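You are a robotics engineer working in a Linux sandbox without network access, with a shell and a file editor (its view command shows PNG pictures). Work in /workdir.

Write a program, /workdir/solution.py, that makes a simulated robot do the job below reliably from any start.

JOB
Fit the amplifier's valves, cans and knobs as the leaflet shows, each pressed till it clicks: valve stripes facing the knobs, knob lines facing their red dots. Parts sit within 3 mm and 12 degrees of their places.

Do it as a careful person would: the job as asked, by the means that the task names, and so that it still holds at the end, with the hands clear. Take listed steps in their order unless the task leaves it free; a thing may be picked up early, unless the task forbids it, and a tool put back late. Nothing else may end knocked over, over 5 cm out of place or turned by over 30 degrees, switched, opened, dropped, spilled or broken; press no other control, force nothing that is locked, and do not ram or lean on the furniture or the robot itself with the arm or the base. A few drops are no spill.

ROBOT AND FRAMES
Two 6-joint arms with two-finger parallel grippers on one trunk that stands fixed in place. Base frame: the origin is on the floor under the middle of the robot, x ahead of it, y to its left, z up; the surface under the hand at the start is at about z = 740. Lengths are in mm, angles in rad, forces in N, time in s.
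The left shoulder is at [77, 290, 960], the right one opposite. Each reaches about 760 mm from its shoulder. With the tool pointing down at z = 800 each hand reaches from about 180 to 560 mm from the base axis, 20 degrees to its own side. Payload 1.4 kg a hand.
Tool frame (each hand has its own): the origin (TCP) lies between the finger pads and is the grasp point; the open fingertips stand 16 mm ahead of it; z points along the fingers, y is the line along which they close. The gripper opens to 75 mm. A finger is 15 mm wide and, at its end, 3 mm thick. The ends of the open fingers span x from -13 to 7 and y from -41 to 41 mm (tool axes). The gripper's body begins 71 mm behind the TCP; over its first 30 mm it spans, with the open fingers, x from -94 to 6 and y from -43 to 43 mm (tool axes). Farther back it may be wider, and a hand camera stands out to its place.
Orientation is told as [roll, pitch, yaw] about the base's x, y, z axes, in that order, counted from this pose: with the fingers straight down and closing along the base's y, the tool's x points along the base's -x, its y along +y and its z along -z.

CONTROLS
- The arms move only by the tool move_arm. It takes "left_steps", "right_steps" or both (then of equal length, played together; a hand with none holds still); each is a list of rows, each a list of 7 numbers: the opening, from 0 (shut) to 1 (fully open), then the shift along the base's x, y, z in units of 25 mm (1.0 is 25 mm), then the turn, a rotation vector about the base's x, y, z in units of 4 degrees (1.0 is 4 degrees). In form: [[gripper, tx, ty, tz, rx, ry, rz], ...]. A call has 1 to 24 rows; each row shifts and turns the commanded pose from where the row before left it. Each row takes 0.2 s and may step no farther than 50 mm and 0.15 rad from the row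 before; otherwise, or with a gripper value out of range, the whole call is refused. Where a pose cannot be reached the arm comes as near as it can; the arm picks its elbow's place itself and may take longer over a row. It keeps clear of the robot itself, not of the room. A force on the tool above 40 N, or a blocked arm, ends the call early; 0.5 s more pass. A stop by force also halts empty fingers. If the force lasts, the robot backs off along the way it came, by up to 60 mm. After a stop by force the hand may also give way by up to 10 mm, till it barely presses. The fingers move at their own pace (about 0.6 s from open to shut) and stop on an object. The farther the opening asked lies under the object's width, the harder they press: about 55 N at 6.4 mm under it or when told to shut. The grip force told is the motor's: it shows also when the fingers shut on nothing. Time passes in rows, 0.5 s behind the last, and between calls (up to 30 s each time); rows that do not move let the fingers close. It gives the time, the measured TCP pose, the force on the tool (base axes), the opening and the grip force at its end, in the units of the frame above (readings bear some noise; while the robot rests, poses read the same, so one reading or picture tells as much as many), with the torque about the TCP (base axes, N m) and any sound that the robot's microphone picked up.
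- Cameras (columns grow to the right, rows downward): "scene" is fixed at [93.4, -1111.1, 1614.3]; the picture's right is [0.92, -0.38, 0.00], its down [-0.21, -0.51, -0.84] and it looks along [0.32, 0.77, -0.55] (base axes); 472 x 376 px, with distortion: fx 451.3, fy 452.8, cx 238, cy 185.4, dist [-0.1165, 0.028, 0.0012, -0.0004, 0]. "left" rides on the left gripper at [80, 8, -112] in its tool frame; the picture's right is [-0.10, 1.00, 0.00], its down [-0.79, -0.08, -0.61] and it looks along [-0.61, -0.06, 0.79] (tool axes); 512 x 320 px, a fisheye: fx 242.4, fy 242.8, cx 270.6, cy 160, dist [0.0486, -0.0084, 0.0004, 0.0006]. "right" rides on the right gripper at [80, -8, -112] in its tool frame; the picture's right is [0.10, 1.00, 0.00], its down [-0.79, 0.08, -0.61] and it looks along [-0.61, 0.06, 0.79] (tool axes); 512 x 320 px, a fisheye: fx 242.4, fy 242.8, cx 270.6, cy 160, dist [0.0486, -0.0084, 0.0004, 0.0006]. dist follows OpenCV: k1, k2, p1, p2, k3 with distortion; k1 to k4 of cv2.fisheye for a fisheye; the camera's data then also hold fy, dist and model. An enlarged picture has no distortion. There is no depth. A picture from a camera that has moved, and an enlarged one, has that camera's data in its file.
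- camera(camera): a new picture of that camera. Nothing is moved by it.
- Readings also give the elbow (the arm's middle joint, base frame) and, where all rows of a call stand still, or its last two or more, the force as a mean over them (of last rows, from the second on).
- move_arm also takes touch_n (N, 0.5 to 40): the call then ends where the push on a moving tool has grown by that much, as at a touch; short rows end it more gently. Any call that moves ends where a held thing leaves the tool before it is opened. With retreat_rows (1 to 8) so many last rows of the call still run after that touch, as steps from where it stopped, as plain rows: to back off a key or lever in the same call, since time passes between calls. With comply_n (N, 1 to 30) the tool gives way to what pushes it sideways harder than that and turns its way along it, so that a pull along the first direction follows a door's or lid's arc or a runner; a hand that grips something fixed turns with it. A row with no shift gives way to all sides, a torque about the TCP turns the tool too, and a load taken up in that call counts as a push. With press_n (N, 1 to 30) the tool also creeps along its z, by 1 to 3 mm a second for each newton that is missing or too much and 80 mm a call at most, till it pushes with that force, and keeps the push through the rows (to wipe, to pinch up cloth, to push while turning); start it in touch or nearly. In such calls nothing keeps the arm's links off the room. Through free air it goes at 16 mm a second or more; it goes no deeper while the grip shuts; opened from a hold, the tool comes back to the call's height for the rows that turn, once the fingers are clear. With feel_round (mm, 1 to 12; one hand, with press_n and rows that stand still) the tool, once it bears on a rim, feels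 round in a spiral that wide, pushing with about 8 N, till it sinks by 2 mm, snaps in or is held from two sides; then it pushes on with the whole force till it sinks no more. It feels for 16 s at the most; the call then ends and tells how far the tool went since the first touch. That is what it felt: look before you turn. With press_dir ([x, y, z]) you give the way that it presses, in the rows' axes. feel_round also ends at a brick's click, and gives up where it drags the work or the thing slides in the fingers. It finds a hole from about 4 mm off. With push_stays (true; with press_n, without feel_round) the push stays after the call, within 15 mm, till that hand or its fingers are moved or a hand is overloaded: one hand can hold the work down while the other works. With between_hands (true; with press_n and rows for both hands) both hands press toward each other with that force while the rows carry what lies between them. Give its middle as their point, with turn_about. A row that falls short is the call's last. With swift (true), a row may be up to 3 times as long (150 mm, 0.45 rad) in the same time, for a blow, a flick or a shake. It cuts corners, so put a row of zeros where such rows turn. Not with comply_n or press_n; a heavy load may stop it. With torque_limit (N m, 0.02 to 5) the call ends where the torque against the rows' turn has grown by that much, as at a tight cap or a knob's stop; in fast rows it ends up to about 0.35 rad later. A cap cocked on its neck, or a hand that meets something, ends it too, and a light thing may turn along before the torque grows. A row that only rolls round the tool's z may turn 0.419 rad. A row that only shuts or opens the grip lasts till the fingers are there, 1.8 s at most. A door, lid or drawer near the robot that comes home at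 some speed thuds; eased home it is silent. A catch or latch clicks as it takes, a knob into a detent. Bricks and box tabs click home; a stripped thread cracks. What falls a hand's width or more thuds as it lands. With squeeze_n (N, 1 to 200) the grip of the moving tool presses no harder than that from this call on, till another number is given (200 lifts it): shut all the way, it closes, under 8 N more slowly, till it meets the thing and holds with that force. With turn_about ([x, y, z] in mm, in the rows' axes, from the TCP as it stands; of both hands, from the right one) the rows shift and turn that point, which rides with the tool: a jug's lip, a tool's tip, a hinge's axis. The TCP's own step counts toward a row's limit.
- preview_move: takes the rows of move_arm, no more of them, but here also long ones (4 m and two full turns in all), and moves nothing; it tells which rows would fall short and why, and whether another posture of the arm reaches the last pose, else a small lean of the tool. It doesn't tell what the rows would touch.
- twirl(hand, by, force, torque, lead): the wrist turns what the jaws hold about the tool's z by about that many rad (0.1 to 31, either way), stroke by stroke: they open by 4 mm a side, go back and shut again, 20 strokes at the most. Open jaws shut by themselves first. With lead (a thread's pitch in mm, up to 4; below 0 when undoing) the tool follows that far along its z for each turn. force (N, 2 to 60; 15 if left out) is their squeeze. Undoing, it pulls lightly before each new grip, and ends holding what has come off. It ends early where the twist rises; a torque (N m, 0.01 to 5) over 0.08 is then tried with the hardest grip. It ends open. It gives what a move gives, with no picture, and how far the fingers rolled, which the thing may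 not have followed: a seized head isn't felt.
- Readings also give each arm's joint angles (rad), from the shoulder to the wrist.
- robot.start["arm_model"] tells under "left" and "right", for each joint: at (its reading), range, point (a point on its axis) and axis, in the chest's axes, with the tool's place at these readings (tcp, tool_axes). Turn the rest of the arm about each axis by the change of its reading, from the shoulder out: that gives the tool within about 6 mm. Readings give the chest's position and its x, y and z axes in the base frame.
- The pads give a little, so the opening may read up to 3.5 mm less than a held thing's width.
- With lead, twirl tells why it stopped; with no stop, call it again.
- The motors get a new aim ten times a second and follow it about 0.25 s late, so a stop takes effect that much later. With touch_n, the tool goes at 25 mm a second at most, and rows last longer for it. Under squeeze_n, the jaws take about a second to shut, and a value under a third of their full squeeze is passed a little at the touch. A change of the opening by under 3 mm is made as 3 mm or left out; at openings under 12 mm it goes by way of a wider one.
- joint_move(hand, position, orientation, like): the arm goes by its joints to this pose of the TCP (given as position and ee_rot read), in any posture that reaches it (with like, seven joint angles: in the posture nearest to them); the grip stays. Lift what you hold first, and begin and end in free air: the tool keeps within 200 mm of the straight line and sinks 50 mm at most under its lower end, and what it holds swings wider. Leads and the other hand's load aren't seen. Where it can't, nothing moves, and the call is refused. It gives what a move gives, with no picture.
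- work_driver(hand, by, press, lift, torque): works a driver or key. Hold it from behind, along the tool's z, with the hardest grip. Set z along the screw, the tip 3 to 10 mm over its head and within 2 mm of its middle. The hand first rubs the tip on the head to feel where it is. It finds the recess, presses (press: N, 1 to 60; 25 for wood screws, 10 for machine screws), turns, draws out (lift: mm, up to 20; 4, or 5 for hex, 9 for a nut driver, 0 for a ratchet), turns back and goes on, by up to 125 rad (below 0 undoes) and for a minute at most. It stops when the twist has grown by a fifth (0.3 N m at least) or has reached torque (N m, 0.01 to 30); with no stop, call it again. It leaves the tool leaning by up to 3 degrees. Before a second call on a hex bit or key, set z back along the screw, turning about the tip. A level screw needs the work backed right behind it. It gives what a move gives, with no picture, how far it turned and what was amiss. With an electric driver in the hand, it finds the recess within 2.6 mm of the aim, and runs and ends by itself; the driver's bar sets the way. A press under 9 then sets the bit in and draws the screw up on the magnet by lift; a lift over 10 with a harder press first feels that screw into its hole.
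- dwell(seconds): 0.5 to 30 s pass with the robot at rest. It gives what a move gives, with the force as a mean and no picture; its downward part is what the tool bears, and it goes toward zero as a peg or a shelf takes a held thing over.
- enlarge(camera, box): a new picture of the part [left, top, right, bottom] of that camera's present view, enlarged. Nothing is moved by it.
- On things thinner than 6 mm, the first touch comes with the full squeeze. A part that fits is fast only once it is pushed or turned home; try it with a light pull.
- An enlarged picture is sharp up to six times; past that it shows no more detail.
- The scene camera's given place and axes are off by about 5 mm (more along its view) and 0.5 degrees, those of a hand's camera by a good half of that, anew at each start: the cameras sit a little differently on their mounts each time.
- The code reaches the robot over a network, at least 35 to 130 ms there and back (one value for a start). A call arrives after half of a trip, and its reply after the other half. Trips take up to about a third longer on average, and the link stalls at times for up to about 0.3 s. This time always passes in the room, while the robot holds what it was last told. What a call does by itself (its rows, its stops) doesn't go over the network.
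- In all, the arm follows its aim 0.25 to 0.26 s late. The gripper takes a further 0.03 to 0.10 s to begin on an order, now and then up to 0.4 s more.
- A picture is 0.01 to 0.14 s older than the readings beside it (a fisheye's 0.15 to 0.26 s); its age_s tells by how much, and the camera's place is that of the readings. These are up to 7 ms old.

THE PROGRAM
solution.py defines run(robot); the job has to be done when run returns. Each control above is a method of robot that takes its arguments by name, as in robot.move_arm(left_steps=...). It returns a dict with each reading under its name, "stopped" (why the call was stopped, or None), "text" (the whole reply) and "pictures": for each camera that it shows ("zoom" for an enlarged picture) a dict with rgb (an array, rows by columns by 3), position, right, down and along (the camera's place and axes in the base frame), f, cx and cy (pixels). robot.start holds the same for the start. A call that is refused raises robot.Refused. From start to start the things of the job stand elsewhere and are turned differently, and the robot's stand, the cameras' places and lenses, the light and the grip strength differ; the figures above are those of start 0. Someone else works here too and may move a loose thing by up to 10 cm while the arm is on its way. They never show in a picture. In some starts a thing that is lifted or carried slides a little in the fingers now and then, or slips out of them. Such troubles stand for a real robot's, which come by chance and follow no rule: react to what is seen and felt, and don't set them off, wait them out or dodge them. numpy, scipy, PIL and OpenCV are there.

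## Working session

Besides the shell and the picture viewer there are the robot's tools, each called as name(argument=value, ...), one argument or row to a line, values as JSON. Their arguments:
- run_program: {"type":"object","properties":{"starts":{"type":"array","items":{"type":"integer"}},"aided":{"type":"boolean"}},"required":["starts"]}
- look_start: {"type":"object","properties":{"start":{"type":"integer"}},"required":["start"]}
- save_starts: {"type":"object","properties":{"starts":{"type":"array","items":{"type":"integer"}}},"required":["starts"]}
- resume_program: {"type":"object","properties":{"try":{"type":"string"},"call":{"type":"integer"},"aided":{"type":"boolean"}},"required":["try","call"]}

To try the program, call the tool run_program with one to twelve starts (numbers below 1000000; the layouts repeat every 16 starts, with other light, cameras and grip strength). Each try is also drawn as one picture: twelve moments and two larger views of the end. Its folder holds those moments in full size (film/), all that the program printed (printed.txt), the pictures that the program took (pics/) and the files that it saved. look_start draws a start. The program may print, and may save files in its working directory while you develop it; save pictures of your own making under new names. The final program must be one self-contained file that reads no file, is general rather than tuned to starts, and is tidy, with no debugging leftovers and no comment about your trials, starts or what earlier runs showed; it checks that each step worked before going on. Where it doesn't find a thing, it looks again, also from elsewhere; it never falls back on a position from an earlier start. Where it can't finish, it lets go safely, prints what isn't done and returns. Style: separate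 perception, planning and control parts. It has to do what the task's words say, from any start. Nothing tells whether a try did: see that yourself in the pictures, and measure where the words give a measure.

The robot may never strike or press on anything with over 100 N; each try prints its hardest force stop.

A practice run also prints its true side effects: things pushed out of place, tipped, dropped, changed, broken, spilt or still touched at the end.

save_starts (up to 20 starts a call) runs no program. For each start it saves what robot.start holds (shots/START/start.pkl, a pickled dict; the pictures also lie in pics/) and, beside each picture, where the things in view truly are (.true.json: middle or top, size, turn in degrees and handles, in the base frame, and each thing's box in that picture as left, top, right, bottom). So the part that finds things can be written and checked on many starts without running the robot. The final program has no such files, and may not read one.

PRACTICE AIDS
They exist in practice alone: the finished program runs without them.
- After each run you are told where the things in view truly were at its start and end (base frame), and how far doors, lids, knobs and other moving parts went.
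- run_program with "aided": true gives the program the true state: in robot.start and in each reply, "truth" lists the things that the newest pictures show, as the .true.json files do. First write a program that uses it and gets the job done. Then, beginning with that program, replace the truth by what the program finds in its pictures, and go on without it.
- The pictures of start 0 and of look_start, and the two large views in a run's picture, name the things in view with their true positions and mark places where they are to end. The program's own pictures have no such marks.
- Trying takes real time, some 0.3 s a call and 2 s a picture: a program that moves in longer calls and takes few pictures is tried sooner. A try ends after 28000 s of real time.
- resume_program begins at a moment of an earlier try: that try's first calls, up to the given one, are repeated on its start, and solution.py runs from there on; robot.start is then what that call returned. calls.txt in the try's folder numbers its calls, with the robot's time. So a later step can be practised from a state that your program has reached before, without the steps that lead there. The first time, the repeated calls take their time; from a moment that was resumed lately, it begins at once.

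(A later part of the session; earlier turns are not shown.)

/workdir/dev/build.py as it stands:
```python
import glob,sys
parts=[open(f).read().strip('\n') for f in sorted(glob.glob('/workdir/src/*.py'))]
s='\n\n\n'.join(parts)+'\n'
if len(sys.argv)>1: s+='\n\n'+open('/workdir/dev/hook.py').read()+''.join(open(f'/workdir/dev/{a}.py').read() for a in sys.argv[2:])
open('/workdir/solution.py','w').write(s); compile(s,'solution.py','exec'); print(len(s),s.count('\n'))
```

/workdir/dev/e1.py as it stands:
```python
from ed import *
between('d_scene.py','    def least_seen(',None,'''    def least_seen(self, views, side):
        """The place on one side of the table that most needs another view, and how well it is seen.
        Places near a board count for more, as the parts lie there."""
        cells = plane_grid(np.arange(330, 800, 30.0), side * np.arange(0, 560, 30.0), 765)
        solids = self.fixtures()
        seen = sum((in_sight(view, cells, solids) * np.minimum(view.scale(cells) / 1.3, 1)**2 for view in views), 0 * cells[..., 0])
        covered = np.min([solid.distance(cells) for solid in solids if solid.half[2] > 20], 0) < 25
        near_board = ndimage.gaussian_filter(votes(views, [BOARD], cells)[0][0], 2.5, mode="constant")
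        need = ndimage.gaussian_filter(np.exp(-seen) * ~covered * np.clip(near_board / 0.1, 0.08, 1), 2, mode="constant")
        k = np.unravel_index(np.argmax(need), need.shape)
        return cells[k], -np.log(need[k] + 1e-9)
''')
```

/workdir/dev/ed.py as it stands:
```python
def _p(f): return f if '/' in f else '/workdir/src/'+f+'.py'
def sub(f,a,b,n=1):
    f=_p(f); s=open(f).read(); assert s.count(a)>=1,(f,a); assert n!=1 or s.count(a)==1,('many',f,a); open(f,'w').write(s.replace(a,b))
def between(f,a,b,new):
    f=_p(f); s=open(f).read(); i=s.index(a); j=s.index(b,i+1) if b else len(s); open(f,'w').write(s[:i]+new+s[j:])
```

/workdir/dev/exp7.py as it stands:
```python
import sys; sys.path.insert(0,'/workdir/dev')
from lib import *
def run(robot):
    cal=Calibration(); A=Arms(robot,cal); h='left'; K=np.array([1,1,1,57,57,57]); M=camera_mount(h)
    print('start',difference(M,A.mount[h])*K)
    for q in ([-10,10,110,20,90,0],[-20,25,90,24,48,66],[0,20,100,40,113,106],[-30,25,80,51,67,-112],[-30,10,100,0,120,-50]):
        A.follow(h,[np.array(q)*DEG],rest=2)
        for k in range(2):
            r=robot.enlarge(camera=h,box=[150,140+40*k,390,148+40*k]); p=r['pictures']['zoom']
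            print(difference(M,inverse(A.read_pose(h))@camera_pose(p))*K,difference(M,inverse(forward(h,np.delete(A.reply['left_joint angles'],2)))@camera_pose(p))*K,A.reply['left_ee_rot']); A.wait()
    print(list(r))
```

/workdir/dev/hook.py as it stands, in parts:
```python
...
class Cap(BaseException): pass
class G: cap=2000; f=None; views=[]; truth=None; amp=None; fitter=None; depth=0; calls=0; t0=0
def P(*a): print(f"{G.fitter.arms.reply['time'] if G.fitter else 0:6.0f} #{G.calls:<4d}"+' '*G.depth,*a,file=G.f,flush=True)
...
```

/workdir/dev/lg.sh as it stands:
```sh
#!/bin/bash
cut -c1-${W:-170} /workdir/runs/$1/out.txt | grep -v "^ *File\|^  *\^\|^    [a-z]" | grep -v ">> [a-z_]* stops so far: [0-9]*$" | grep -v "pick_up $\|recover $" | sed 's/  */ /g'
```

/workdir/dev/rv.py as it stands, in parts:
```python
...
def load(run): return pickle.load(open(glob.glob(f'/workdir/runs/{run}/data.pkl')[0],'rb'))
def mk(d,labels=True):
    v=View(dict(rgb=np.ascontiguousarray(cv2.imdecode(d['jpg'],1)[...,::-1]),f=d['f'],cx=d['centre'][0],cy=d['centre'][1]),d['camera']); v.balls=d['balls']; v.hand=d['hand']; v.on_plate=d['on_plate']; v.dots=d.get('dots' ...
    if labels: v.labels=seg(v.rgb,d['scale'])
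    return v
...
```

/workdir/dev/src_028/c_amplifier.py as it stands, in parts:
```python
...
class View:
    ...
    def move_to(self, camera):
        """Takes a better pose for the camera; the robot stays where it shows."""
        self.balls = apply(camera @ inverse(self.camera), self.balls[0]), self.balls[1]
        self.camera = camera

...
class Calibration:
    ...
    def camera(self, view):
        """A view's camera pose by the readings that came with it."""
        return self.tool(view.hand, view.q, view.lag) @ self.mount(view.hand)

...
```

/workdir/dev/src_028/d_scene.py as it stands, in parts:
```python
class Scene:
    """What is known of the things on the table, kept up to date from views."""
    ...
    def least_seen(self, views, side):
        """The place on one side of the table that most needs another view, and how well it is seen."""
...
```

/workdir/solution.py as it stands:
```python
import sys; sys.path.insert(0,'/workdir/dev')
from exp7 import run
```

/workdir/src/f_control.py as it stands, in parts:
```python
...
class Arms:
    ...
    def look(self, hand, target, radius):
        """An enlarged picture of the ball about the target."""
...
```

```bash
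cd /workdir/dev; sed -i "s/'d_scene.py'/'d_scene'/" e1.py; cat >> e1.py <<'E'
sub('g_job','mine.append(self.look(hand, target, 210))','mine.append(self.look(hand, target, 180))')
sub('g_job','enumerate((2.2, 3.6))','enumerate((3.0, 4.4))')
sub('g_job','''        for _ in range(10):
            target, seen''','''        for _ in range(8):
            target, seen''')
E
python e1.py; cat > t52.py <<'E'
from rv import *
for run in sys.argv[1:]:
    D=load(run); S=Scene(); cal=S.calibration; cal.terms,cal.places=D['cal']; V=[]
    for d in D['views'][:24]:
        v=mk(d); v.slack=1.5; v.move_to(cal.camera(v)); V.append(v); t=time.time()
        print(len(V),d['tag'],[(c[:2].tolist(),round(s,1)) for c,s in (S.least_seen(V,k) for k in (1,-1))],round(time.time()-t,2))
E
python t52.py 028_start69
```

```text
1 find_amplifier [([540.0, 240.0], np.float64(0.5)), ([570.0, -240.0], np.float64(1.2))] 0.01
2 find_amplifier [([540.0, 240.0], np.float64(0.5)), ([480.0, -300.0], np.float64(0.5))] 0.01
3 find_amplifier [([540.0, 240.0], np.float64(0.5)), ([450.0, -270.0], np.float64(0.8))] 0.01
4 find_amplifier [([510.0, 240.0], np.float64(0.6)), ([450.0, -270.0], np.float64(0.8))] 0.01
5 find_amplifier [([510.0, 270.0], np.float64(0.7)), ([450.0, -270.0], np.float64(0.8))] 0.02
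6 find_amplifier [([510.0, 270.0], np.float64(0.7)), ([480.0, -300.0], np.float64(1.1))] 0.02
7 scan [([510.0, 270.0], np.float64(0.7)), ([480.0, -300.0], np.float64(1.1))] 0.02
8 scan [([510.0, 270.0], np.float64(0.7)), ([480.0, -300.0], np.float64(1.1))] 0.02
9 scan [([510.0, 270.0], np.float64(0.7)), ([480.0, -300.0], np.float64(1.1))] 0.02
10 scan [([540.0, 300.0], np.float64(1.5)), ([480.0, -300.0], np.float64(1.1))] 0.03
11 scan [([540.0, 300.0], np.float64(1.5)), ([480.0, -300.0], np.float64(1.1))] 0.03
12 scan [([540.0, 330.0], np.float64(1.7)), ([450.0, -270.0], np.float64(1.1))] 0.03
13 scan [([540.0, 330.0], np.float64(1.7)), ([450.0, -270.0], np.float64(1.1))] 0.04
14 scan [([570.0, 330.0], np.float64(1.9)), ([450.0, -270.0], np.float64(1.1))] 0.04
15 scan [([570.0, 330.0], np.float64(1.9)), ([450.0, -270.0], np.float64(1.2))] 0.04
16 scan [([540.0, 330.0], np.float64(2.0)), ([450.0, -270.0], np.float64(1.2))] 0.04
17 find_amplifier [([540.0, 330.0], np.float64(2.0)), ([450.0, -270.0], np.float64(1.2))] 0.04
18 find_amplifier [([540.0, 360.0], np.float64(2.2)), ([450.0, -270.0], np.float64(1.2))] 0.05
19 find_amplifier [([540.0, 360.0], np.float64(2.2)), ([450.0, -270.0], np.float64(1.2))] 0.05
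20 find_amplifier [([540.0, 360.0], np.float64(2.2)), ([480.0, -300.0], np.float64(1.3))] 0.06
21 find_amplifier [([540.0, 360.0], np.float64(2.2)), ([480.0, -300.0], np.float64(1.3))] 0.05
22 find_amplifier [([540.0, 360.0], np.float64(2.6)), ([480.0, -300.0], np.float64(1.3))] 0.05
23 scan [([540.0, 360.0], np.float64(2.6)), ([480.0, -300.0], np.float64(1.3))] 0.06
24 scan [([540.0, 360.0], np.float64(2.6)), ([480.0, -300.0], np.float64(1.3))] 0.06
```

```bash
cd /workdir; python dev/build.py log edges compare; sed -i 's/class G: cap=2000/class G: cap=1800/' solution.py; (for i in $(seq 1 400); do free -m | awk '/Mem/{print $3}' ; sleep 15; done > /tmp/mem.log 2>&1 &)
```

```text
196649 3127
```

run_program(
  starts=[64,65,66,67,68,69,70,71,72,73,74,75],
  aided=true,
)

```text
start 64: the program ran to its end; ended at 1801 s after 988 calls; force stops 2, the hardest at 41 N; side effects: amp can2 is still touched; picture: runs/030_start64/film.png
truly, at the start (base frame, mm): valve amplifier middle [447.0, -80.0, 796.0], turned 176.0 degrees; rectifier valve middle [595.0, 136.0, 793.0], turned -55.0 degrees; power valve middle [597.0, 305.0, 755.0], turned 179.0 degrees; power valve middle [648.0, -414.0, 755.0], turned -47.0 degrees; driver valve middle [525.0, 204.0, 781.0], turned -75.0 degrees; driver valve middle [508.0, -346.0, 781.0], turned -128.0 degrees; screening can middle [463.0, 114.0, 780.0], turned 116.0 degrees; screening can middle [494.0, -260.0, 780.0], turned -43.0 degrees; tone knob middle [455.0, 170.0, 767.0], turned -50.0 degrees; volume knob middle [430.0, -319.0, 767.0], turned 99.0 degrees; tone knob middle [453.0, -375.0, 767.0], turned 175.0 degrees; knob board middle [507.0, -312.0, 749.0], turned -88.0 degrees
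truly, at the end (base frame, mm): valve amplifier middle [447.0, -80.0, 796.0], turned 176.0 degrees; rectifier valve middle [443.0, -142.0, 830.0], turned 176.0 degrees; power valve middle [555.0, -85.0, 831.0], turned 173.0 degrees; power valve middle [340.0, -68.0, 831.0], turned 179.0 degrees; driver valve middle [488.0, -77.0, 818.0], turned 173.0 degrees; driver valve middle [408.0, -71.0, 818.0], turned 177.0 degrees; screening can middle [451.0, 42.0, 762.0], turned 86.0 degrees; screening can middle [487.0, -77.0, 831.0], turned -4.0 degrees; tone knob middle [455.0, 170.0, 767.0], turned -50.0 degrees; volume knob middle [430.0, -319.0, 767.0], turned 99.0 degrees; tone knob middle [453.0, -375.0, 767.0], turned 175.0 degrees; knob board middle [507.0, -312.0, 749.0], turned -88.0 degrees; valve board middle [525.0, 170.0, 749.0], turned -90.0 degrees; amplifier leaflet middle [784.0, -41.0, 873.0], turned -83.0 degrees
Trying again: the right arm cannot reach along its way.
Trying again: the power valve cannot be fitted as it is held.
Trying again: the screening can does not click.
Trying again: the screening can does not click.
Trying again: the screening can does not go into its place.
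Trying again: the right arm cannot reach along its way.
Trying again: the screening can does not click.
Trying again: the screening can does not click.
Trying again: the screening can does not click.
Trying again: the screening can does not click.
Trying again: the screening can does not click.
Trying again: the screening can does not click.
CAP 5

start 65: the program ran to its end; ended at 1799 s after 896 calls; force stops 0; side effects: none; picture: runs/030_start65/film.png
truly, at the start (base frame, mm): valve amplifier middle [523.0, 10.0, 796.0], turned -87.0 degrees; rectifier valve middle [648.0, 225.0, 759.0], turned 91.0 degrees; power valve middle [383.0, 405.0, 755.0], turned 178.0 degrees; power valve middle [632.0, -310.0, 755.0], turned -5.0 degrees; driver valve middle [525.0, 304.0, 781.0], turned -75.0 degrees; driver valve middle [506.0, -365.0, 755.0], turned -87.0 degrees; screening can middle [525.0, 236.0, 792.0], turned -90.0 degrees; screening can middle [525.0, -196.0, 792.0], turned -90.0 degrees; tone knob middle [443.0, 240.0, 767.0], turned -120.0 degrees; volume knob middle [455.0, -196.0, 767.0], turned -120.0 degrees; tone knob middle [455.0, -264.0, 767.0], turned -35.0 degrees; knob board middle [525.0, -230.0, 749.0], turned -90.0 degrees
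truly, at the end (base frame, mm): valve amplifier middle [523.0, 10.0, 796.0], turned -87.0 degrees; rectifier valve middle [585.0, 14.0, 830.0], turned -88.0 degrees; power valve middle [526.0, -98.0, 831.0], turned -88.0 degrees; power valve middle [513.0, 118.0, 831.0], turned -86.0 degrees; driver valve middle [515.0, 50.0, 818.0], turned -87.0 degrees; screening can middle [515.0, 50.0, 830.0], turned -137.0 degrees; screening can middle [520.0, -30.0, 830.0], turned -142.0 degrees; tone knob middle [448.0, 88.0, 804.0], turned -81.0 degrees; volume knob middle [455.0, 6.0, 804.0], turned -88.0 degrees; tone knob middle [458.0, -76.0, 804.0], turned -92.0 degrees; valve board middle [523.0, 271.0, 749.0], turned -90.0 degrees; knob board middle [525.0, -230.0, 749.0], turned -90.0 degrees
Trying again: the left arm: stopped in row 6 (left hand): the held thing left the tool; the commanded pose is now the measured one.
Trying again: a rectifier valve is not where it was.
Trying again: a power valve has moved.
Trying again: a power valve is not where it was.
Trying again: the power valve does not go into its place.
All parts are fitted and have clicked home.

start 66: the program ran to its end; ended at 1184 s after 592 calls; force stops 1, the hardest at 40 N; side effects: none; picture: runs/030_start66/film.png
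truly, at the start (base frame, mm): valve amplifier middle [441.0, 1.0, 796.0], turned -3.0 degrees; rectifier valve middle [660.0, 191.0, 759.0], turned 124.0 degrees; power valve middle [566.0, 256.0, 794.0], turned -121.0 degrees; power valve middle [696.0, -375.0, 755.0], turned -78.0 degrees; driver valve middle [497.0, 270.0, 781.0], turned -86.0 degrees; driver valve middle [503.0, -306.0, 781.0], turned -134.0 degrees; screening can middle [503.0, 193.0, 780.0], turned -105.0 degrees; screening can middle [688.0, -238.0, 762.0], turned 1.0 degrees; tone knob middle [426.0, 222.0, 767.0], turned -116.0 degrees; volume knob middle [558.0, -173.0, 749.0], turned 139.0 degrees; tone knob middle [345.0, -314.0, 749.0], turned -178.0 degrees; valve board middle [491.0, 237.0, 749.0], turned -101.0 degrees; knob board middle [506.0, -273.0, 749.0], turned -94.0 degrees
truly, at the end (base frame, mm): valve amplifier middle [441.0, 1.0, 796.0], turned -3.0 degrees; rectifier valve middle [444.0, 63.0, 830.0], turned -2.0 degrees; power valve middle [333.0, 2.0, 831.0], turned -7.0 degrees; power valve middle [549.0, -7.0, 831.0], turned -3.0 degrees; driver valve middle [401.0, -3.0, 818.0], turned -4.0 degrees; driver valve middle [481.0, -6.0, 818.0], turned -3.0 degrees; screening can middle [401.0, -3.0, 830.0], turned 123.0 degrees; screening can middle [481.0, -6.0, 830.0], turned 50.0 degrees; tone knob middle [426.0, 222.0, 767.0], turned -116.0 degrees; volume knob middle [490.0, -498.0, 749.0], turned 119.0 degrees; tone knob middle [345.0, -314.0, 749.0], turned -178.0 degrees; knob board middle [506.0, -272.0, 749.0], turned -94.0 degrees; valve board middle [491.0, 237.0, 749.0], turned -101.0 degrees
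Trying again: the volume knob does not sit in the right hand as it should.
Trying again: the volume knob does not sit in the right hand as it should.
Trying again: the volume knob does not sit in the right hand as it should.
Trying again: the volume knob does not sit in the right hand as it should.
Trying again: the volume knob does not sit in the right hand as it should.
Trying again: the volume knob has slid in the right hand.
Trying again: the volume knob does not sit in the right hand as it should.
Trying again: the volume knob does not sit in the right hand as it should.
Trying again: the volume knob does not sit in the right hand as it should.
Trying again: the volume knob does not sit in the right hand as it should.
Trying again: the volume knob does not sit in the right hand as it should.
Trying again: the volume knob has slid in the right hand.
Trying again: the volume knob does not sit in the right hand as it should.
Trying again: the volume knob does not sit in the right hand as it should.
Stopping: the volume knob does not sit in the right hand as it should.
Not fitted: volume knob, tone knob, tone knob.

start 67: the program ran to its end; ended at 1803 s after 935 calls; force stops 0; side effects: amp can2 is still touched; picture: runs/030_start67/film.png
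truly, at the start (base frame, mm): valve amplifier middle [462.0, 79.0, 796.0], turned -87.0 degrees; rectifier valve middle [644.0, 299.0, 759.0], turned 116.0 degrees; power valve middle [592.0, 361.0, 794.0], turned -107.0 degrees; power valve middle [629.0, -220.0, 794.0], turned -39.0 degrees; driver valve middle [368.0, 356.0, 755.0], turned -77.0 degrees; driver valve middle [559.0, -221.0, 781.0], turned -129.0 degrees; screening can middle [509.0, 322.0, 780.0], turned 109.0 degrees; screening can middle [467.0, -145.0, 779.0], turned -18.0 degrees; tone knob middle [438.0, 272.0, 767.0], turned -75.0 degrees; volume knob middle [636.0, -143.0, 767.0], turned 95.0 degrees; tone knob middle [464.0, -229.0, 767.0], turned 76.0 degrees; valve board middle [524.0, 323.0, 749.0], turned -87.0 degrees; knob board middle [559.0, -187.0, 749.0], turned -89.0 degrees
truly, at the end (base frame, mm): valve amplifier middle [462.0, 79.0, 796.0], turned -87.0 degrees; rectifier valve middle [524.0, 82.0, 830.0], turned -90.0 degrees; power valve middle [453.0, 187.0, 831.0], turned -88.0 degrees; power valve middle [463.0, -29.0, 831.0], turned -95.0 degrees; driver valve middle [458.0, 39.0, 818.0], turned -90.0 degrees; driver valve middle [454.0, 119.0, 818.0], turned -89.0 degrees; screening can middle [509.0, 322.0, 780.0], turned 110.0 degrees; screening can middle [454.0, 118.0, 830.0], turned -132.0 degrees; tone knob middle [438.0, 272.0, 767.0], turned -75.0 degrees; volume knob middle [636.0, -143.0, 767.0], turned 95.0 degrees; tone knob middle [464.0, -229.0, 767.0], turned 76.0 degrees; valve board middle [524.0, 323.0, 749.0], turned -87.0 degrees; knob board middle [559.0, -187.0, 749.0], turned -89.0 degrees; amplifier leaflet middle [804.0, 50.0, 873.0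], turned -94.0 degrees
Trying again: the left hand has no proper hold of a rectifier valve.
Trying again: the left hand has no proper hold of a rectifier valve.
Trying again: the rectifier valve cannot be fitted as it is held.
Trying again: the rectifier valve does not go into its place.
Trying again: the rectifier valve does not go into its place.
Trying again: the power valve does not go into its place.
Trying again: the power valve does not go into its place.
Trying again: the screening can does not click.
CAP 5

start 68: the program ran to its end; ended at 1664 s after 852 calls; force stops 0; side effects: none; picture: runs/030_start68/film.png
truly, at the start (base frame, mm): valve amplifier middle [448.0, 38.0, 796.0], turned -4.0 degrees; rectifier valve middle [646.0, 296.0, 758.0], turned 163.0 degrees; power valve middle [595.0, 304.0, 794.0], turned -110.0 degrees; power valve middle [591.0, -261.0, 794.0], turned -40.0 degrees; driver valve middle [394.0, 347.0, 755.0], turned 151.0 degrees; driver valve middle [363.0, -212.0, 755.0], turned -95.0 degrees; screening can middle [525.0, 236.0, 792.0], turned -90.0 degrees; screening can middle [548.0, -177.0, 780.0], turned -126.0 degrees; tone knob middle [411.0, 238.0, 749.0], turned -98.0 degrees; volume knob middle [612.0, -150.0, 758.0], turned -180.0 degrees; tone knob middle [442.0, -339.0, 749.0], turned 89.0 degrees; valve board middle [525.0, 270.0, 749.0], turned -90.0 degrees; knob board middle [522.0, -227.0, 749.0], turned -90.0 degrees
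truly, at the end (base frame, mm): valve amplifier middle [448.0, 38.0, 796.0], turned -4.0 degrees; rectifier valve middle [453.0, 100.0, 830.0], turned -3.0 degrees; power valve middle [340.0, 42.0, 831.0], turned -6.0 degrees; power valve middle [555.0, 26.0, 831.0], turned -8.0 degrees; driver valve middle [408.0, 35.0, 818.0], turned -3.0 degrees; driver valve middle [487.0, 29.0, 818.0], turned -6.0 degrees; screening can middle [408.0, 35.0, 830.0], turned -134.0 degrees; screening can middle [487.0, 29.0, 830.0], turned 118.0 degrees; tone knob middle [525.0, -38.0, 804.0], turned -7.0 degrees; volume knob middle [443.0, -30.0, 804.0], turned -6.0 degrees; tone knob middle [361.0, -26.0, 804.0], turned -4.0 degrees; valve board middle [516.0, 267.0, 749.0], turned -88.0 degrees; knob board middle [522.0, -227.0, 749.0], turned -91.0 degrees
Trying again: the left hand is held up on its way to a rectifier valve.
Trying again: a rectifier valve is not where it was.
Trying again: a screening can is not where it was.
All parts are fitted and have clicked home.

start 69: the program ran to its end; ended at 1243 s after 647 calls; force stops 0; side effects: none; picture: runs/030_start69/film.png
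truly, at the start (base frame, mm): valve amplifier middle [496.0, 12.0, 796.0], turned 173.0 degrees; rectifier valve middle [564.0, 186.0, 793.0], turned -73.0 degrees; power valve middle [585.0, 250.0, 794.0], turned -128.0 degrees; power valve middle [356.0, -257.0, 755.0], turned -89.0 degrees; driver valve middle [519.0, 272.0, 781.0], turned -93.0 degrees; driver valve middle [545.0, -404.0, 755.0], turned -178.0 degrees; screening can middle [427.0, 227.0, 780.0], turned -103.0 degrees; screening can middle [525.0, -246.0, 792.0], turned -90.0 degrees; tone knob middle [445.0, 287.0, 767.0], turned -69.0 degrees; volume knob middle [582.0, -255.0, 767.0], turned -96.0 degrees; tone knob middle [471.0, -402.0, 749.0], turned -96.0 degrees; valve board middle [508.0, 240.0, 749.0], turned -108.0 degrees; knob board middle [525.0, -280.0, 749.0], turned -90.0 degrees
truly, at the end (base frame, mm): valve amplifier middle [496.0, 12.0, 796.0], turned 173.0 degrees; rectifier valve middle [489.0, -49.0, 830.0], turned 174.0 degrees; power valve middle [604.0, 4.0, 831.0], turned 173.0 degrees; power valve middle [389.0, 29.0, 831.0], turned -175.0 degrees; driver valve middle [536.0, 14.0, 818.0], turned 172.0 degrees; driver valve middle [457.0, 23.0, 818.0], turned 173.0 degrees; screening can middle [536.0, 14.0, 830.0], turned 76.0 degrees; screening can middle [457.0, 23.0, 830.0], turned -14.0 degrees; tone knob middle [445.0, 287.0, 767.0], turned -69.0 degrees; volume knob middle [470.0, 431.0, 757.0], turned 18.0 degrees; tone knob middle [471.0, -402.0, 749.0], turned -96.0 degrees; knob board middle [525.0, -280.0, 749.0], turned -90.0 degrees; valve board middle [508.0, 240.0, 749.0], turned -108.0 degrees
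Trying again: the rectifier valve cannot be fitted as it is held.
Trying again: the volume knob has slid in the left hand.
Trying again: the volume knob has slid in the left hand.
Trying again: the volume knob has slid in the left hand.
Trying again: the volume knob does not sit in the left hand as it should.
Trying again: the volume knob does not sit in the left hand as it should.
Trying again: the volume knob does not sit in the left hand as it should.
Trying again: the volume knob does not sit in the left hand as it should.
Trying again: the volume knob does not sit in the left hand as it should.
Trying again: the volume knob does not sit in the left hand as it should.
Trying again: the volume knob does not sit in the left hand as it should.
Trying again: the volume knob does not sit in the left hand as it should.
Trying again: the volume knob does not sit in the left hand as it should.
Trying again: the volume knob does not sit in the left hand as it should.
Trying again: the volume knob does not sit in the left hand as it should.
Stopping: the volume knob does not sit in the left hand as it should.
Not fitted: volume knob, tone knob, tone knob.

start 70: the program ran to its end; ended at 1705 s after 861 calls; force stops 0; side effects: none; picture: runs/030_start70/film.png
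truly, at the start (base frame, mm): valve amplifier middle [523.0, -87.0, 796.0], turned -90.0 degrees; rectifier valve middle [602.0, 140.0, 793.0], turned -63.0 degrees; power valve middle [626.0, 313.0, 755.0], turned -18.0 degrees; power valve middle [596.0, -370.0, 794.0], turned -35.0 degrees; driver valve middle [542.0, 217.0, 781.0], turned -83.0 degrees; driver valve middle [526.0, -376.0, 781.0], turned -125.0 degrees; screening can middle [512.0, 137.0, 780.0], turned -24.0 degrees; screening can middle [456.0, -345.0, 780.0], turned 19.0 degrees; tone knob middle [479.0, 204.0, 767.0], turned 142.0 degrees; volume knob middle [575.0, -290.0, 767.0], turned -71.0 degrees; tone knob middle [433.0, -405.0, 767.0], turned -27.0 degrees; knob board middle [523.0, -342.0, 749.0], turned -85.0 degrees
truly, at the end (base frame, mm): valve amplifier middle [523.0, -87.0, 796.0], turned -90.0 degrees; rectifier valve middle [585.0, -87.0, 830.0], turned -90.0 degrees; power valve middle [518.0, 21.0, 831.0], turned -95.0 degrees; power valve middle [520.0, -195.0, 831.0], turned -92.0 degrees; driver valve middle [517.0, -47.0, 818.0], turned -90.0 degrees; driver valve middle [517.0, -127.0, 818.0], turned -90.0 degrees; screening can middle [517.0, 135.0, 779.0], turned -18.0 degrees; screening can middle [456.0, -345.0, 780.0], turned 72.0 degrees; tone knob middle [479.0, 204.0, 767.0], turned 142.0 degrees; volume knob middle [575.0, -290.0, 767.0], turned -71.0 degrees; tone knob middle [433.0, -405.0, 767.0], turned -27.0 degrees; knob board middle [523.0, -342.0, 749.0], turned -85.0 degrees; valve board middle [537.0, 184.0, 749.0], turned -98.0 degrees
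Trying again: the power valve does not go into its place.
Trying again: the power valve does not go into its place.
Trying again: the power valve cannot be fitted as it is held.
Trying again: a power valve is not where it was.
Trying again: the right arm cannot reach along its way.
Trying again: the power valve cannot be fitted as it is held.
Trying again: a screening can has moved.
Trying again: a screening can has moved.
Trying again: a screening can has moved.
Trying again: a screening can has moved.
Trying again: a screening can has moved.
Trying again: a screening can has moved.
Trying again: a screening can has moved.
Trying again: a screening can has moved.
Trying again: a screening can has moved.
Trying again: a screening can has moved.
Trying again: a screening can has moved.
Trying again: a screening can has moved.
Trying again: a screening can has moved.
Trying again: a screening can has moved.
Stopping: a screening can has moved.
Not fitted: screening can, screening can, volume knob, tone knob, tone knob.

start 71: the program ran to its end; ended at 379 s after 174 calls; force stops 0; side effects: none; picture: runs/030_start71/film.png
truly, at the start (base frame, mm): valve amplifier middle [443.0, 106.0, 796.0], turned 3.0 degrees; rectifier valve middle [646.0, 359.0, 758.0], turned -18.0 degrees; power valve middle [546.0, 505.0, 755.0], turned -55.0 degrees; power valve middle [674.0, -221.0, 755.0], turned 104.0 degrees; driver valve middle [534.0, 442.0, 777.0], turned -84.0 degrees; driver valve middle [524.0, -148.0, 781.0], turned -132.0 degrees; screening can middle [519.0, 317.0, 792.0], turned -92.0 degrees; screening can middle [552.0, -11.0, 761.0], turned 94.0 degrees; tone knob middle [381.0, 340.0, 749.0], turned 141.0 degrees; volume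 knob middle [644.0, -81.0, 749.0], turned -29.0 degrees; tone knob middle [410.0, -166.0, 749.0], turned 85.0 degrees; knob board middle [525.0, -114.0, 749.0], turned -92.0 degrees; valve board middle [521.0, 351.0, 749.0], turned -92.0 degrees
truly, at the end (base frame, mm): valve amplifier middle [443.0, 106.0, 796.0], turned 3.0 degrees; rectifier valve middle [394.0, 444.0, 759.0], turned -38.0 degrees; power valve middle [546.0, 505.0, 755.0], turned -55.0 degrees; power valve middle [674.0, -221.0, 755.0], turned 104.0 degrees; driver valve middle [534.0, 442.0, 777.0], turned -84.0 degrees; driver valve middle [524.0, -148.0, 781.0], turned -132.0 degrees; screening can middle [519.0, 317.0, 792.0], turned -92.0 degrees; screening can middle [552.0, -11.0, 761.0], turned 94.0 degrees; tone knob middle [381.0, 340.0, 749.0], turned 141.0 degrees; volume knob middle [644.0, -81.0, 749.0], turned -29.0 degrees; tone knob middle [410.0, -166.0, 749.0], turned 85.0 degrees; valve board middle [521.0, 351.0, 749.0], turned -92.0 degrees; knob board middle [525.0, -114.0, 749.0], turned -92.0 degrees
Trying again: the left arm: stopped in row 8 (left hand): the held thing left the tool; the commanded pose is now the measured one.
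Trying again: the rectifier valve does not sit in the left hand as it should.
Trying again: the rectifier valve does not sit in the left hand as it should.
Trying again: the rectifier valve does not sit in the left hand as it should.
Trying again: the rectifier valve does not sit in the left hand as it should.
Trying again: the rectifier valve does not sit in the left hand as it should.
Trying again: the rectifier valve does not sit in the left hand as it should.
Trying again: the rectifier valve does not sit in the left hand as it should.
Trying again: the rectifier valve does not sit in the left hand as it should.
Trying again: the rectifier valve does not sit in the left hand as it should.
Trying again: the rectifier valve does not sit in the left hand as it should.
Trying again: the rectifier valve does not sit in the left hand as it should.
Trying again: the rectifier valve does not sit in the left hand as it should.
Trying again: the rectifier valve does not sit in the left hand as it should.
Stopping: the rectifier valve does not sit in the left hand as it should.
Not fitted: rectifier valve, power valve, power valve, driver valve, driver valve, screening can, screening can, volume knob, tone knob, tone knob.

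start 72: the program ran to its end; ended at 1696 s after 856 calls; force stops 0; side effects: none; picture: runs/030_start72/film.png
truly, at the start (base frame, mm): valve amplifier middle [451.0, 36.0, 796.0], turned 1.0 degrees; rectifier valve middle [639.0, 252.0, 759.0], turned 104.0 degrees; power valve middle [453.0, 453.0, 755.0], turned 91.0 degrees; power valve middle [358.0, -193.0, 755.0], turned -91.0 degrees; driver valve middle [342.0, 347.0, 755.0], turned -2.0 degrees; driver valve middle [525.0, -214.0, 781.0], turned -130.0 degrees; screening can middle [525.0, 286.0, 792.0], turned -90.0 degrees; screening can middle [701.0, -142.0, 762.0], turned -6.0 degrees; tone knob middle [372.0, 259.0, 749.0], turned 86.0 degrees; volume knob middle [435.0, -131.0, 767.0], turned -36.0 degrees; tone knob middle [443.0, -290.0, 752.0], turned 44.0 degrees; valve board middle [525.0, 320.0, 749.0], turned -90.0 degrees; knob board middle [525.0, -180.0, 749.0], turned -90.0 degrees
truly, at the end (base frame, mm): valve amplifier middle [451.0, 36.0, 796.0], turned 1.0 degrees; rectifier valve middle [450.0, 98.0, 830.0], turned 0.0 degrees; power valve middle [343.0, 31.0, 831.0], turned -7.0 degrees; power valve middle [559.0, 34.0, 831.0], turned 8.0 degrees; driver valve middle [411.0, 30.0, 818.0], turned 1.0 degrees; driver valve middle [491.0, 31.0, 818.0], turned 0.0 degrees; screening can middle [411.0, 30.0, 830.0], turned -130.0 degrees; screening can middle [491.0, 31.0, 830.0], turned 76.0 degrees; tone knob middle [534.0, -32.0, 804.0], turned 0.0 degrees; volume knob middle [452.0, -32.0, 804.0], turned 1.0 degrees; tone knob middle [370.0, -35.0, 804.0], turned -1.0 degrees; valve board middle [524.0, 320.0, 749.0], turned -90.0 degrees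; knob board middle [525.0, -180.0, 749.0], turned -90.0 degrees
Trying again: the left arm cannot reach along its way.
Trying again: the power valve cannot be fitted as it is held.
Trying again: the power valve has slid in the left hand.
All parts are fitted and have clicked home.

start 73: the program ran to its end; ended at 511 s after 253 calls; force stops 0; side effects: none; picture: runs/030_start73/film.png
truly, at the start (base frame, mm): valve amplifier middle [484.0, -32.0, 796.0], turned -13.0 degrees; rectifier valve middle [586.0, 189.0, 793.0], turned -52.0 degrees; power valve middle [683.0, 260.0, 755.0], turned 93.0 degrees; power valve middle [594.0, -328.0, 794.0], turned -42.0 degrees; driver valve middle [512.0, 304.0, 755.0], turned 108.0 degrees; driver valve middle [524.0, -325.0, 781.0], turned -132.0 degrees; screening can middle [486.0, 162.0, 780.0], turned 84.0 degrees; screening can middle [695.0, -234.0, 762.0], turned 16.0 degrees; tone knob middle [418.0, 230.0, 767.0], turned -157.0 degrees; volume knob middle [373.0, -248.0, 749.0], turned -168.0 degrees; tone knob middle [440.0, -344.0, 767.0], turned 68.0 degrees; valve board middle [515.0, 219.0, 749.0], turned -87.0 degrees; knob board middle [525.0, -291.0, 749.0], turned -92.0 degrees
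truly, at the end (base frame, mm): valve amplifier middle [484.0, -32.0, 796.0], turned -13.0 degrees; rectifier valve middle [498.0, 28.0, 830.0], turned -14.0 degrees; power valve middle [335.0, 471.0, 755.0], turned 63.0 degrees; power valve middle [589.0, -60.0, 831.0], turned -16.0 degrees; driver valve middle [512.0, 304.0, 755.0], turned 108.0 degrees; driver valve middle [524.0, -325.0, 781.0], turned -132.0 degrees; screening can middle [494.0, 219.0, 780.0], turned 82.0 degrees; screening can middle [695.0, -234.0, 762.0], turned 16.0 degrees; tone knob middle [418.0, 230.0, 767.0], turned -157.0 degrees; volume knob middle [373.0, -248.0, 749.0], turned -168.0 degrees; tone knob middle [440.0, -344.0, 767.0], turned 68.0 degrees; knob board middle [525.0, -291.0, 749.0], turned -92.0 degrees; valve board middle [515.0, 219.0, 749.0], turned -87.0 degrees
Trying again: the power valve does not sit in the left hand as it should.
Trying again: the power valve does not sit in the left hand as it should.
Trying again: the power valve does not sit in the left hand as it should.
Trying again: the power valve does not sit in the left hand as it should.
Trying again: the power valve does not sit in the left hand as it should.
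Trying again: the power valve does not sit in the left hand as it should.
Trying again: the power valve does not sit in the left hand as it should.
Trying again: the power valve does not sit in the left hand as it should.
Trying again: the power valve does not sit in the left hand as it should.
Trying again: the power valve does not sit in the left hand as it should.
Trying again: the power valve does not sit in the left hand as it should.
Trying again: the power valve does not sit in the left hand as it should.
Trying again: the power valve does not sit in the left hand as it should.
Trying again: the power valve does not sit in the left hand as it should.
Stopping: the power valve does not sit in the left hand as it should.
Not fitted: power valve, driver valve, driver valve, screening can, screening can, volume knob, tone knob, tone knob.

start 74: the program ran to its end; ended at 1135 s after 576 calls; force stops 0; side effects: none; picture: runs/030_start74/film.png
truly, at the start (base frame, mm): valve amplifier middle [465.0, 12.0, 796.0], turned -24.0 degrees; rectifier valve middle [595.0, 236.0, 793.0], turned -55.0 degrees; power valve middle [742.0, 288.0, 755.0], turned -26.0 degrees; power valve middle [595.0, -264.0, 794.0], turned -40.0 degrees; driver valve middle [525.0, 304.0, 781.0], turned -75.0 degrees; driver valve middle [525.0, -264.0, 781.0], turned -130.0 degrees; screening can middle [525.0, 236.0, 792.0], turned -90.0 degrees; screening can middle [525.0, -196.0, 792.0], turned -90.0 degrees; tone knob middle [468.0, 156.0, 749.0], turned 171.0 degrees; volume knob middle [433.0, -210.0, 767.0], turned -141.0 degrees; tone knob middle [455.0, -264.0, 767.0], turned -35.0 degrees; knob board middle [525.0, -230.0, 749.0], turned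 -90.0 degrees; valve board middle [525.0, 270.0, 749.0], turned -90.0 degrees
truly, at the end (base frame, mm): valve amplifier middle [465.0, 12.0, 796.0], turned -24.0 degrees; rectifier valve middle [490.0, 69.0, 830.0], turned -26.0 degrees; power valve middle [365.0, 52.0, 831.0], turned -27.0 degrees; power valve middle [562.0, -35.0, 831.0], turned -27.0 degrees; driver valve middle [426.0, 23.0, 818.0], turned -28.0 degrees; screening can middle [426.0, 23.0, 830.0], turned -125.0 degrees; screening can middle [499.0, -9.0, 830.0], turned -104.0 degrees; tone knob middle [512.0, -85.0, 804.0], turned -24.0 degrees; volume knob middle [438.0, -50.0, 804.0], turned -27.0 degrees; tone knob middle [362.0, -18.0, 804.0], turned -25.0 degrees; valve board middle [525.0, 270.0, 749.0], turned -90.0 degrees; knob board middle [525.0, -230.0, 749.0], turned -90.0 degrees
All parts are fitted and have clicked home.

start 75: the program ran to its end; ended at 1415 s after 761 calls; force stops 0; side effects: none; picture: runs/030_start75/film.png
truly, at the start (base frame, mm): valve amplifier middle [510.0, 17.0, 796.0], turned -4.0 degrees; rectifier valve middle [595.0, 186.0, 793.0], turned -55.0 degrees; power valve middle [595.0, 254.0, 794.0], turned -110.0 degrees; power valve middle [592.0, -308.0, 794.0], turned -40.0 degrees; driver valve middle [525.0, 254.0, 781.0], turned -75.0 degrees; driver valve middle [483.0, -396.0, 755.0], turned -3.0 degrees; screening can middle [525.0, 186.0, 792.0], turned -90.0 degrees; screening can middle [608.0, -219.0, 780.0], turned -84.0 degrees; tone knob middle [435.0, 169.0, 767.0], turned -70.0 degrees; volume knob middle [537.0, -217.0, 767.0], turned 83.0 degrees; tone knob middle [423.0, -321.0, 767.0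], turned -23.0 degrees; knob board middle [522.0, -274.0, 749.0], turned -90.0 degrees
truly, at the end (base frame, mm): valve amplifier middle [510.0, 17.0, 796.0], turned -4.0 degrees; rectifier valve middle [514.0, 79.0, 830.0], turned -6.0 degrees; power valve middle [402.0, 20.0, 831.0], turned -2.0 degrees; power valve middle [617.0, 6.0, 831.0], turned -5.0 degrees; driver valve middle [550.0, 8.0, 818.0], turned -1.0 degrees; driver valve middle [470.0, 14.0, 818.0], turned -4.0 degrees; screening can middle [470.0, 14.0, 830.0], turned -56.0 degrees; screening can middle [549.0, 8.0, 830.0], turned -149.0 degrees; tone knob middle [423.0, -47.0, 804.0], turned -10.0 degrees; volume knob middle [505.0, -51.0, 804.0], turned 1.0 degrees; tone knob middle [587.0, -58.0, 804.0], turned -7.0 degrees; knob board middle [522.0, -274.0, 749.0], turned -90.0 degrees; valve board middle [525.0, 220.0, 749.0], turned -90.0 degrees
Trying again: the screening can does not go into its place.
Trying again: the screening can does not click.
Trying again: the screening can does not sit in the left hand as it should.
Trying again: the screening can does not sit in the left hand as it should.
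All parts are fitted and have clicked home.
```

```bash
cd /workdir; sort -n /tmp/mem.log | tail -1; for s in 64 65 66 67 68 69 70 71 72 73 74 75; do echo "== $s"; grep -h "MISSED\|FALSE\|leaf err\|survey:\|cpu\|Traceback" runs/030_start$s/out.txt | cut -c1-110 | sed 's/  */ /g'; done
```

```text
2420
== 64
 125 #59 leaf err [-0.2 3.4 -0.5] boards [3.0, 2.2]
 125 #59 survey: views 24 boards [array([515.6, 177.9]), array([ 501.1, -308.7])] leaf (array([780.3, -32
 1801 #988 cpu 202 views 236
== 65
 151 #66 leaf err [ 1.3 9.2 -0.1] boards [6.8, 1.3]
 151 #66 MISSED power valve [ 643.1 -305.6 755. ]
 151 #66 MISSED driver valve [531.2 302.6 788. ]
 208 #79 leaf err [ 1.3 9. -0.1] boards [6.6, 1.2]
 208 #79 MISSED power valve [ 643.1 -305.6 755. ]
 208 #79 MISSED driver valve [531.2 302.6 788. ]
 208 #79 survey: views 32 boards [array([537.6, 267.2]), array([ 529.5, -232.2])] leaf (array([826.8, 61
 764 #342 survey: views 105 boards [array([529.7, 271. ]), array([ 529.5, -232.2])] leaf (array([826.8, 6
 1798 #896 cpu 228 views 249
== 66
 138 #62 leaf err [-1.6 7.9 -0.5] boards [1.5, 1.3]
 138 #62 survey: views 25 boards [array([ 508.8, -274.9]), array([494.5, 237.5])] leaf (array([818.4, -21
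 1184 #592 cpu 145 views 160
== 67
 167 #73 leaf err [-1.3 7.6 -0.2] boards [1.4, 3.6]
 167 #73 MISSED tone knob [ 465.4 -226.3 767. ]
 294 #114 leaf err [-1.7 6.5 0.1] boards [0.7, 3.3]
 294 #114 survey: views 44 boards [array([ 559.8, -184.3]), array([524.6, 327.5])] leaf (array([810.5, 55
 1803 #935 cpu 222 views 254
== 68
 138 #63 leaf err [1.1 6.9 0.4] boards [2.6, 2.8]
 138 #63 MISSED power valve [ 594.2 -260.5 801. ]
 138 #63 MISSED volume knob [ 615.6 -149.6 758. ]
 201 #82 leaf err [1.3 6.9 0.4] boards [2.0, 2.3]
 201 #82 MISSED power valve [ 594.2 -260.5 801. ]
 201 #82 MISSED volume knob [ 615.6 -149.6 758. ]
 201 #82 survey: views 33 boards [array([ 526.8, -227.5]), array([532.1, 272. ])] leaf (array([823.5, 113
 616 #284 survey: views 90 boards [array([ 526.8, -227.5]), array([530.9, 268.1])] leaf (array([823.5, 113
 1664 #852 cpu 192 views 233
== 69
 151 #69 leaf err [ 0.5 8.6 -0.2] boards [2.2, 2.5]
 151 #69 survey: views 27 boards [array([ 535.4, -280.3]), array([519. , 242.4])] leaf (array([ 817.2, -1
 1243 #647 cpu 159 views 178
== 70
 146 #68 leaf err [-0.9 8.2 0.3] boards [4.7, 3.1]
 146 #68 MISSED tone knob [ 446.1 -401. 767. ]
 232 #97 leaf err [-1.5 7. -0.4] boards [4.4, 1.5]
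 232 #97 MISSED tone knob [ 446.1 -401. 767. ]
 232 #97 survey: views 38 boards [array([551.3, 191.7]), array([ 537.4, -337.8])] leaf (array([ 784.4, -1
 1705 #861 cpu 282 views 253
== 71
 141 #64 leaf err [ 0.3 9.2 -0.7] boards [1.9, 4.2]
 141 #64 MISSED driver valve [ 517. -145.3 788. ]
 141 #64 MISSED screening can [545.3 -8.4 761. ]
 141 #64 MISSED volume knob [637.2 -78.6 749. ]
 141 #64 MISSED tone knob [ 403. -163.1 749. ]
 141 #64 FALSE screening can [561.7 -8.8 757.9]
 232 #97 leaf err [ 0.7 8.1 -1. ] boards [1.1, 3.6]
 232 #97 MISSED driver valve [ 517. -145.3 788. ]
 232 #97 MISSED volume knob [637.2 -78.6 749. ]
 232 #97 survey: views 38 boards [array([ 517.7, -112.4]), array([518.6, 354.3])] leaf (array([815.7, 116
 379 #174 cpu 69 views 59
== 72
 145 #65 leaf err [-0.2 5.9 -0.2] boards [2.1, 2.0]
 145 #65 survey: views 25 boards [array([ 519.7, -175.2]), array([517.9, 326.2])] leaf (array([809.8, 68
 1696 #856 cpu 180 views 229
== 73
 145 #69 leaf err [-1.2 7.9 0.3] boards [1.6, 2.7]
 145 #69 MISSED power valve [684.9 256. 754.7]
 238 #99 leaf err [-1.5 7. -0. ] boards [1.4, 2.3]
 238 #99 MISSED power valve [684.9 256. 754.7]
 238 #99 survey: views 38 boards [array([ 518.6, -295.3]), array([510.5, 217.5])] leaf (array([ 814.9, -1
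 511 #253 cpu 86 views 82
== 74
 139 #64 leaf err [ 3.2 3.3 -0.4] boards [2.4, 0.9]
 139 #64 survey: views 26 boards [array([516.3, 271.1]), array([ 514.5, -231.7])] leaf (array([770.5, -91
 1135 #576 cpu 145 views 157
== 75
 145 #64 leaf err [2.3 4.6 0. ] boards [2.3, 1.8]
 145 #64 survey: views 26 boards [array([ 522.9, -270.3]), array([523.8, 225.4])] leaf (array([805. , -41
 1415 #761 cpu 186 views 208
```

```bash
cd /workdir; dev/lg.sh 030_start73 | grep -v "vs edges" | tail -48 | head -30; echo; dev/lg.sh 030_start71 | grep -v "vs edges" | head -40 | tail -32
```

```text
 430 #199 examine power valve left [684.3 256. 756.2]
 447 #207 examine: v[64, 65, 66] [687.3 257.1 753. ] err[ 2.2 0.1 -2. ] tilt 91/91 oriented False n=8
 453 #210 sight_in: v67 shift [ 0.7 0.1 -0.3] err[ 2.9 0.2 -2.3] tilt 91/91
 463 #216 grip: width 27.8 miss [-2.9 -1.3 -0.7]
 465 #218 fit_held: v[(68, 'l0')] play 1 d[ 0.6 0.2 -1. -0.7 1.5] score 0.38 sight 1.00 err[ 4.6 1. -0.4] tilt 93/92
 465 #218 inspect TROUBLE the power valve does not sit in the left hand as it should
 465 #218 bring_home TROUBLE the power valve does not sit in the left hand as it should
 470 #221 fit_held: v[(69, 'l0')] play 1 d[ 0.7 0.1 -1.1 -0.6 1.7] score 0.37 sight 1.00 err[ 4.6 0.9 -0.2] tilt 93/92
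 470 #221 inspect TROUBLE the power valve does not sit in the left hand as it should
 470 #221 bring_home TROUBLE the power valve does not sit in the left hand as it should
 471 #223 fit_held: v[(70, 'l0')] play 1 d[ 0.8 0.1 -1. -0.5 1.7] score 0.34 sight 1.00 err[ 4.7 0.9 -0.2] tilt 93/92
 471 #223 inspect TROUBLE the power valve does not sit in the left hand as it should
 471 #223 bring_home TROUBLE the power valve does not sit in the left hand as it should
 473 #225 fit_held: v[(71, 'l0')] play 1 d[ 0.7 0.2 -1. -0.6 1.6] score 0.38 sight 1.00 err[ 4.7 1. -1. ] tilt 93/92
 473 #225 inspect TROUBLE the power valve does not sit in the left hand as it should
 473 #225 bring_home TROUBLE the power valve does not sit in the left hand as it should
 475 #227 fit_held: v[(72, 'l0')] play 1 d[ 0.8 0.1 -0.8 -0.3 1.7] score 0.34 sight 1.00 err[ 4.8 0.9 -1. ] tilt 92/92
 475 #227 inspect TROUBLE the power valve does not sit in the left hand as it should
 475 #227 bring_home TROUBLE the power valve does not sit in the left hand as it should
 476 #229 fit_held: v[(73, 'l0')] play 1 d[ 0.8 0.2 -0.8 -0.5 1.6] score 0.38 sight 1.00 err[ 5. 1.3 -1. ] tilt 92/92
 476 #229 inspect TROUBLE the power valve does not sit in the left hand as it should
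 476 #229 bring_home TROUBLE the power valve does not sit in the left hand as it should
 478 #231 fit_held: v[(74, 'l0')] play 1 d[ 0.8 0.2 -0.5 -0.5 1.6] score 0.40 sight 1.00 err[ 5.3 0.3 -1. ] tilt 92/92
 478 #231 inspect TROUBLE the power valve does not sit in the left hand as it should
 478 #231 bring_home TROUBLE the power valve does not sit in the left hand as it should
 480 #233 fit_held: v[(75, 'l0')] play 1 d[ 0.6 0.1 -0.9 -0.4 1.4] score 0.36 sight 1.00 err[ 4.9 0.3 -0.7] tilt 92/92
 480 #233 inspect TROUBLE the power valve does not sit in the left hand as it should
 480 #233 bring_home TROUBLE the power valve does not sit in the left hand as it should
 482 #235 fit_held: v[(76, 'l0')] play 1 d[ 0.8 0.1 -0.8 -0.5 1.7] score 0.36 sight 1.00 err[ 5. 0.4 -0.8] tilt 93/92
 482 #235 inspect TROUBLE the power valve does not sit in the left hand as it should

 232 #97 MISSED driver valve [ 517. -145.3 788. ]
 232 #97 MISSED volume knob [637.2 -78.6 749. ]
 232 #97 survey: views 38 boards [array([ 517.7, -112.4]), array([518.6, 354.3])] leaf (array([815.7, 116. ]), -93) to[377 344 749] dr[532 445 785] sc[516 319 793] p
 232 #97 examine rectifier valve left [645.5 368. 758.3]
 269 #105 examine: v[38, 39, 40] [639.2 369.2 759.4] err[-2.8 2.7 0.7] tilt 84/85 oriented True n=8
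 280 #109 sight_in: v41 shift [-0.6 1.3 -0. ] err[-3.5 4. 0.6] tilt 84/85
 295 #118 grip: width 37.7 miss [-0.9 -2.2 0.2]
 295 #119 >> move_arm stopped in row 8 (left hand): the held thing left the tool; the commanded pose is now the measured one
 299 #121 pick_up TROUBLE the left arm: stopped in row 8 (left hand): the held thing left the tool; the commanded pose is now the measured one
 304 #124 examine rectifier valve left [659.5 370.3 765. ]
 318 #131 examine: v[42, 43, 44] [681.8 373.6 758.9] err[-0.7 8.5 -6.5] tilt 23/84 oriented True n=8
 323 #134 sight_in: v45 shift [ 0.1 2.7 -2.2] err[-0.6 11.2 -8.7] tilt 23/84
 331 #138 grip: width 37.7 miss [-2.5 -3. 1.2]
 333 #140 fit_held: v[(46, 'l0')] play 1 d[ 0.4 1.1 -0.4 0.6 -1.4] score 0.43 sight 1.00 err[ 3.7 9.8 -7.3] tilt 24/84
 333 #140 inspect TROUBLE the rectifier valve does not sit in the left hand as it should
 333 #140 bring_home TROUBLE the rectifier valve does not sit in the left hand as it should
 337 #143 fit_held: v[(47, 'l0')] play 1 d[ 0.1 0.3 0.2 -0.1 -0.5] score 0.36 sight 1.00 err[ 2.9 8.9 -7. ] tilt 22/84
 337 #143 inspect TROUBLE the rectifier valve does not sit in the left hand as it should
 337 #143 bring_home TROUBLE the rectifier valve does not sit in the left hand as it should
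 339 #145 fit_held: v[(48, 'l0')] play 1 d[-0.3 0.2 -0.3 -0.2 -0.7] score 0.37 sight 1.00 err[ 2.8 9.1 -7.5] tilt 22/84
 339 #145 inspect TROUBLE the rectifier valve does not sit in the left hand as it should
 339 #145 bring_home TROUBLE the rectifier valve does not sit in the left hand as it should
 341 #147 fit_held: v[(49, 'l0')] play 1 d[ 0.1 0.4 0.4 0. -0.6] score 0.36 sight 1.00 err[ 3. 9.2 -6.5] tilt 22/84
 341 #147 inspect TROUBLE the rectifier valve does not sit in the left hand as it should
 341 #147 bring_home TROUBLE the rectifier valve does not sit in the left hand as it should
 343 #149 fit_held: v[(50, 'l0')] play 1 d[-0.1 0.3 -0. -0. -0.4] score 0.37 sight 1.00 err[ 2. 9.3 -7.8] tilt 22/84
 343 #149 inspect TROUBLE the rectifier valve does not sit in the left hand as it should
 343 #149 bring_home TROUBLE the rectifier valve does not sit in the left hand as it should
 344 #151 fit_held: v[(51, 'l0')] play 1 d[ 0.1 0.4 0.4 0.1 -0.6] score 0.37 sight 1.00 err[ 2.1 9.6 -7.3] tilt 22/84
 344 #151 inspect TROUBLE the rectifier valve does not sit in the left hand as it should
 344 #151 bring_home TROUBLE the rectifier valve does not sit in the left hand as it should
 346 #153 fit_held: v[(52, 'l0')] play 1 d[-0.1 0.2 -0.2 -0.1 -0.4] score 0.36 sight 1.00 err[ 2.1 8.6 -7.7] tilt 22/84
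```

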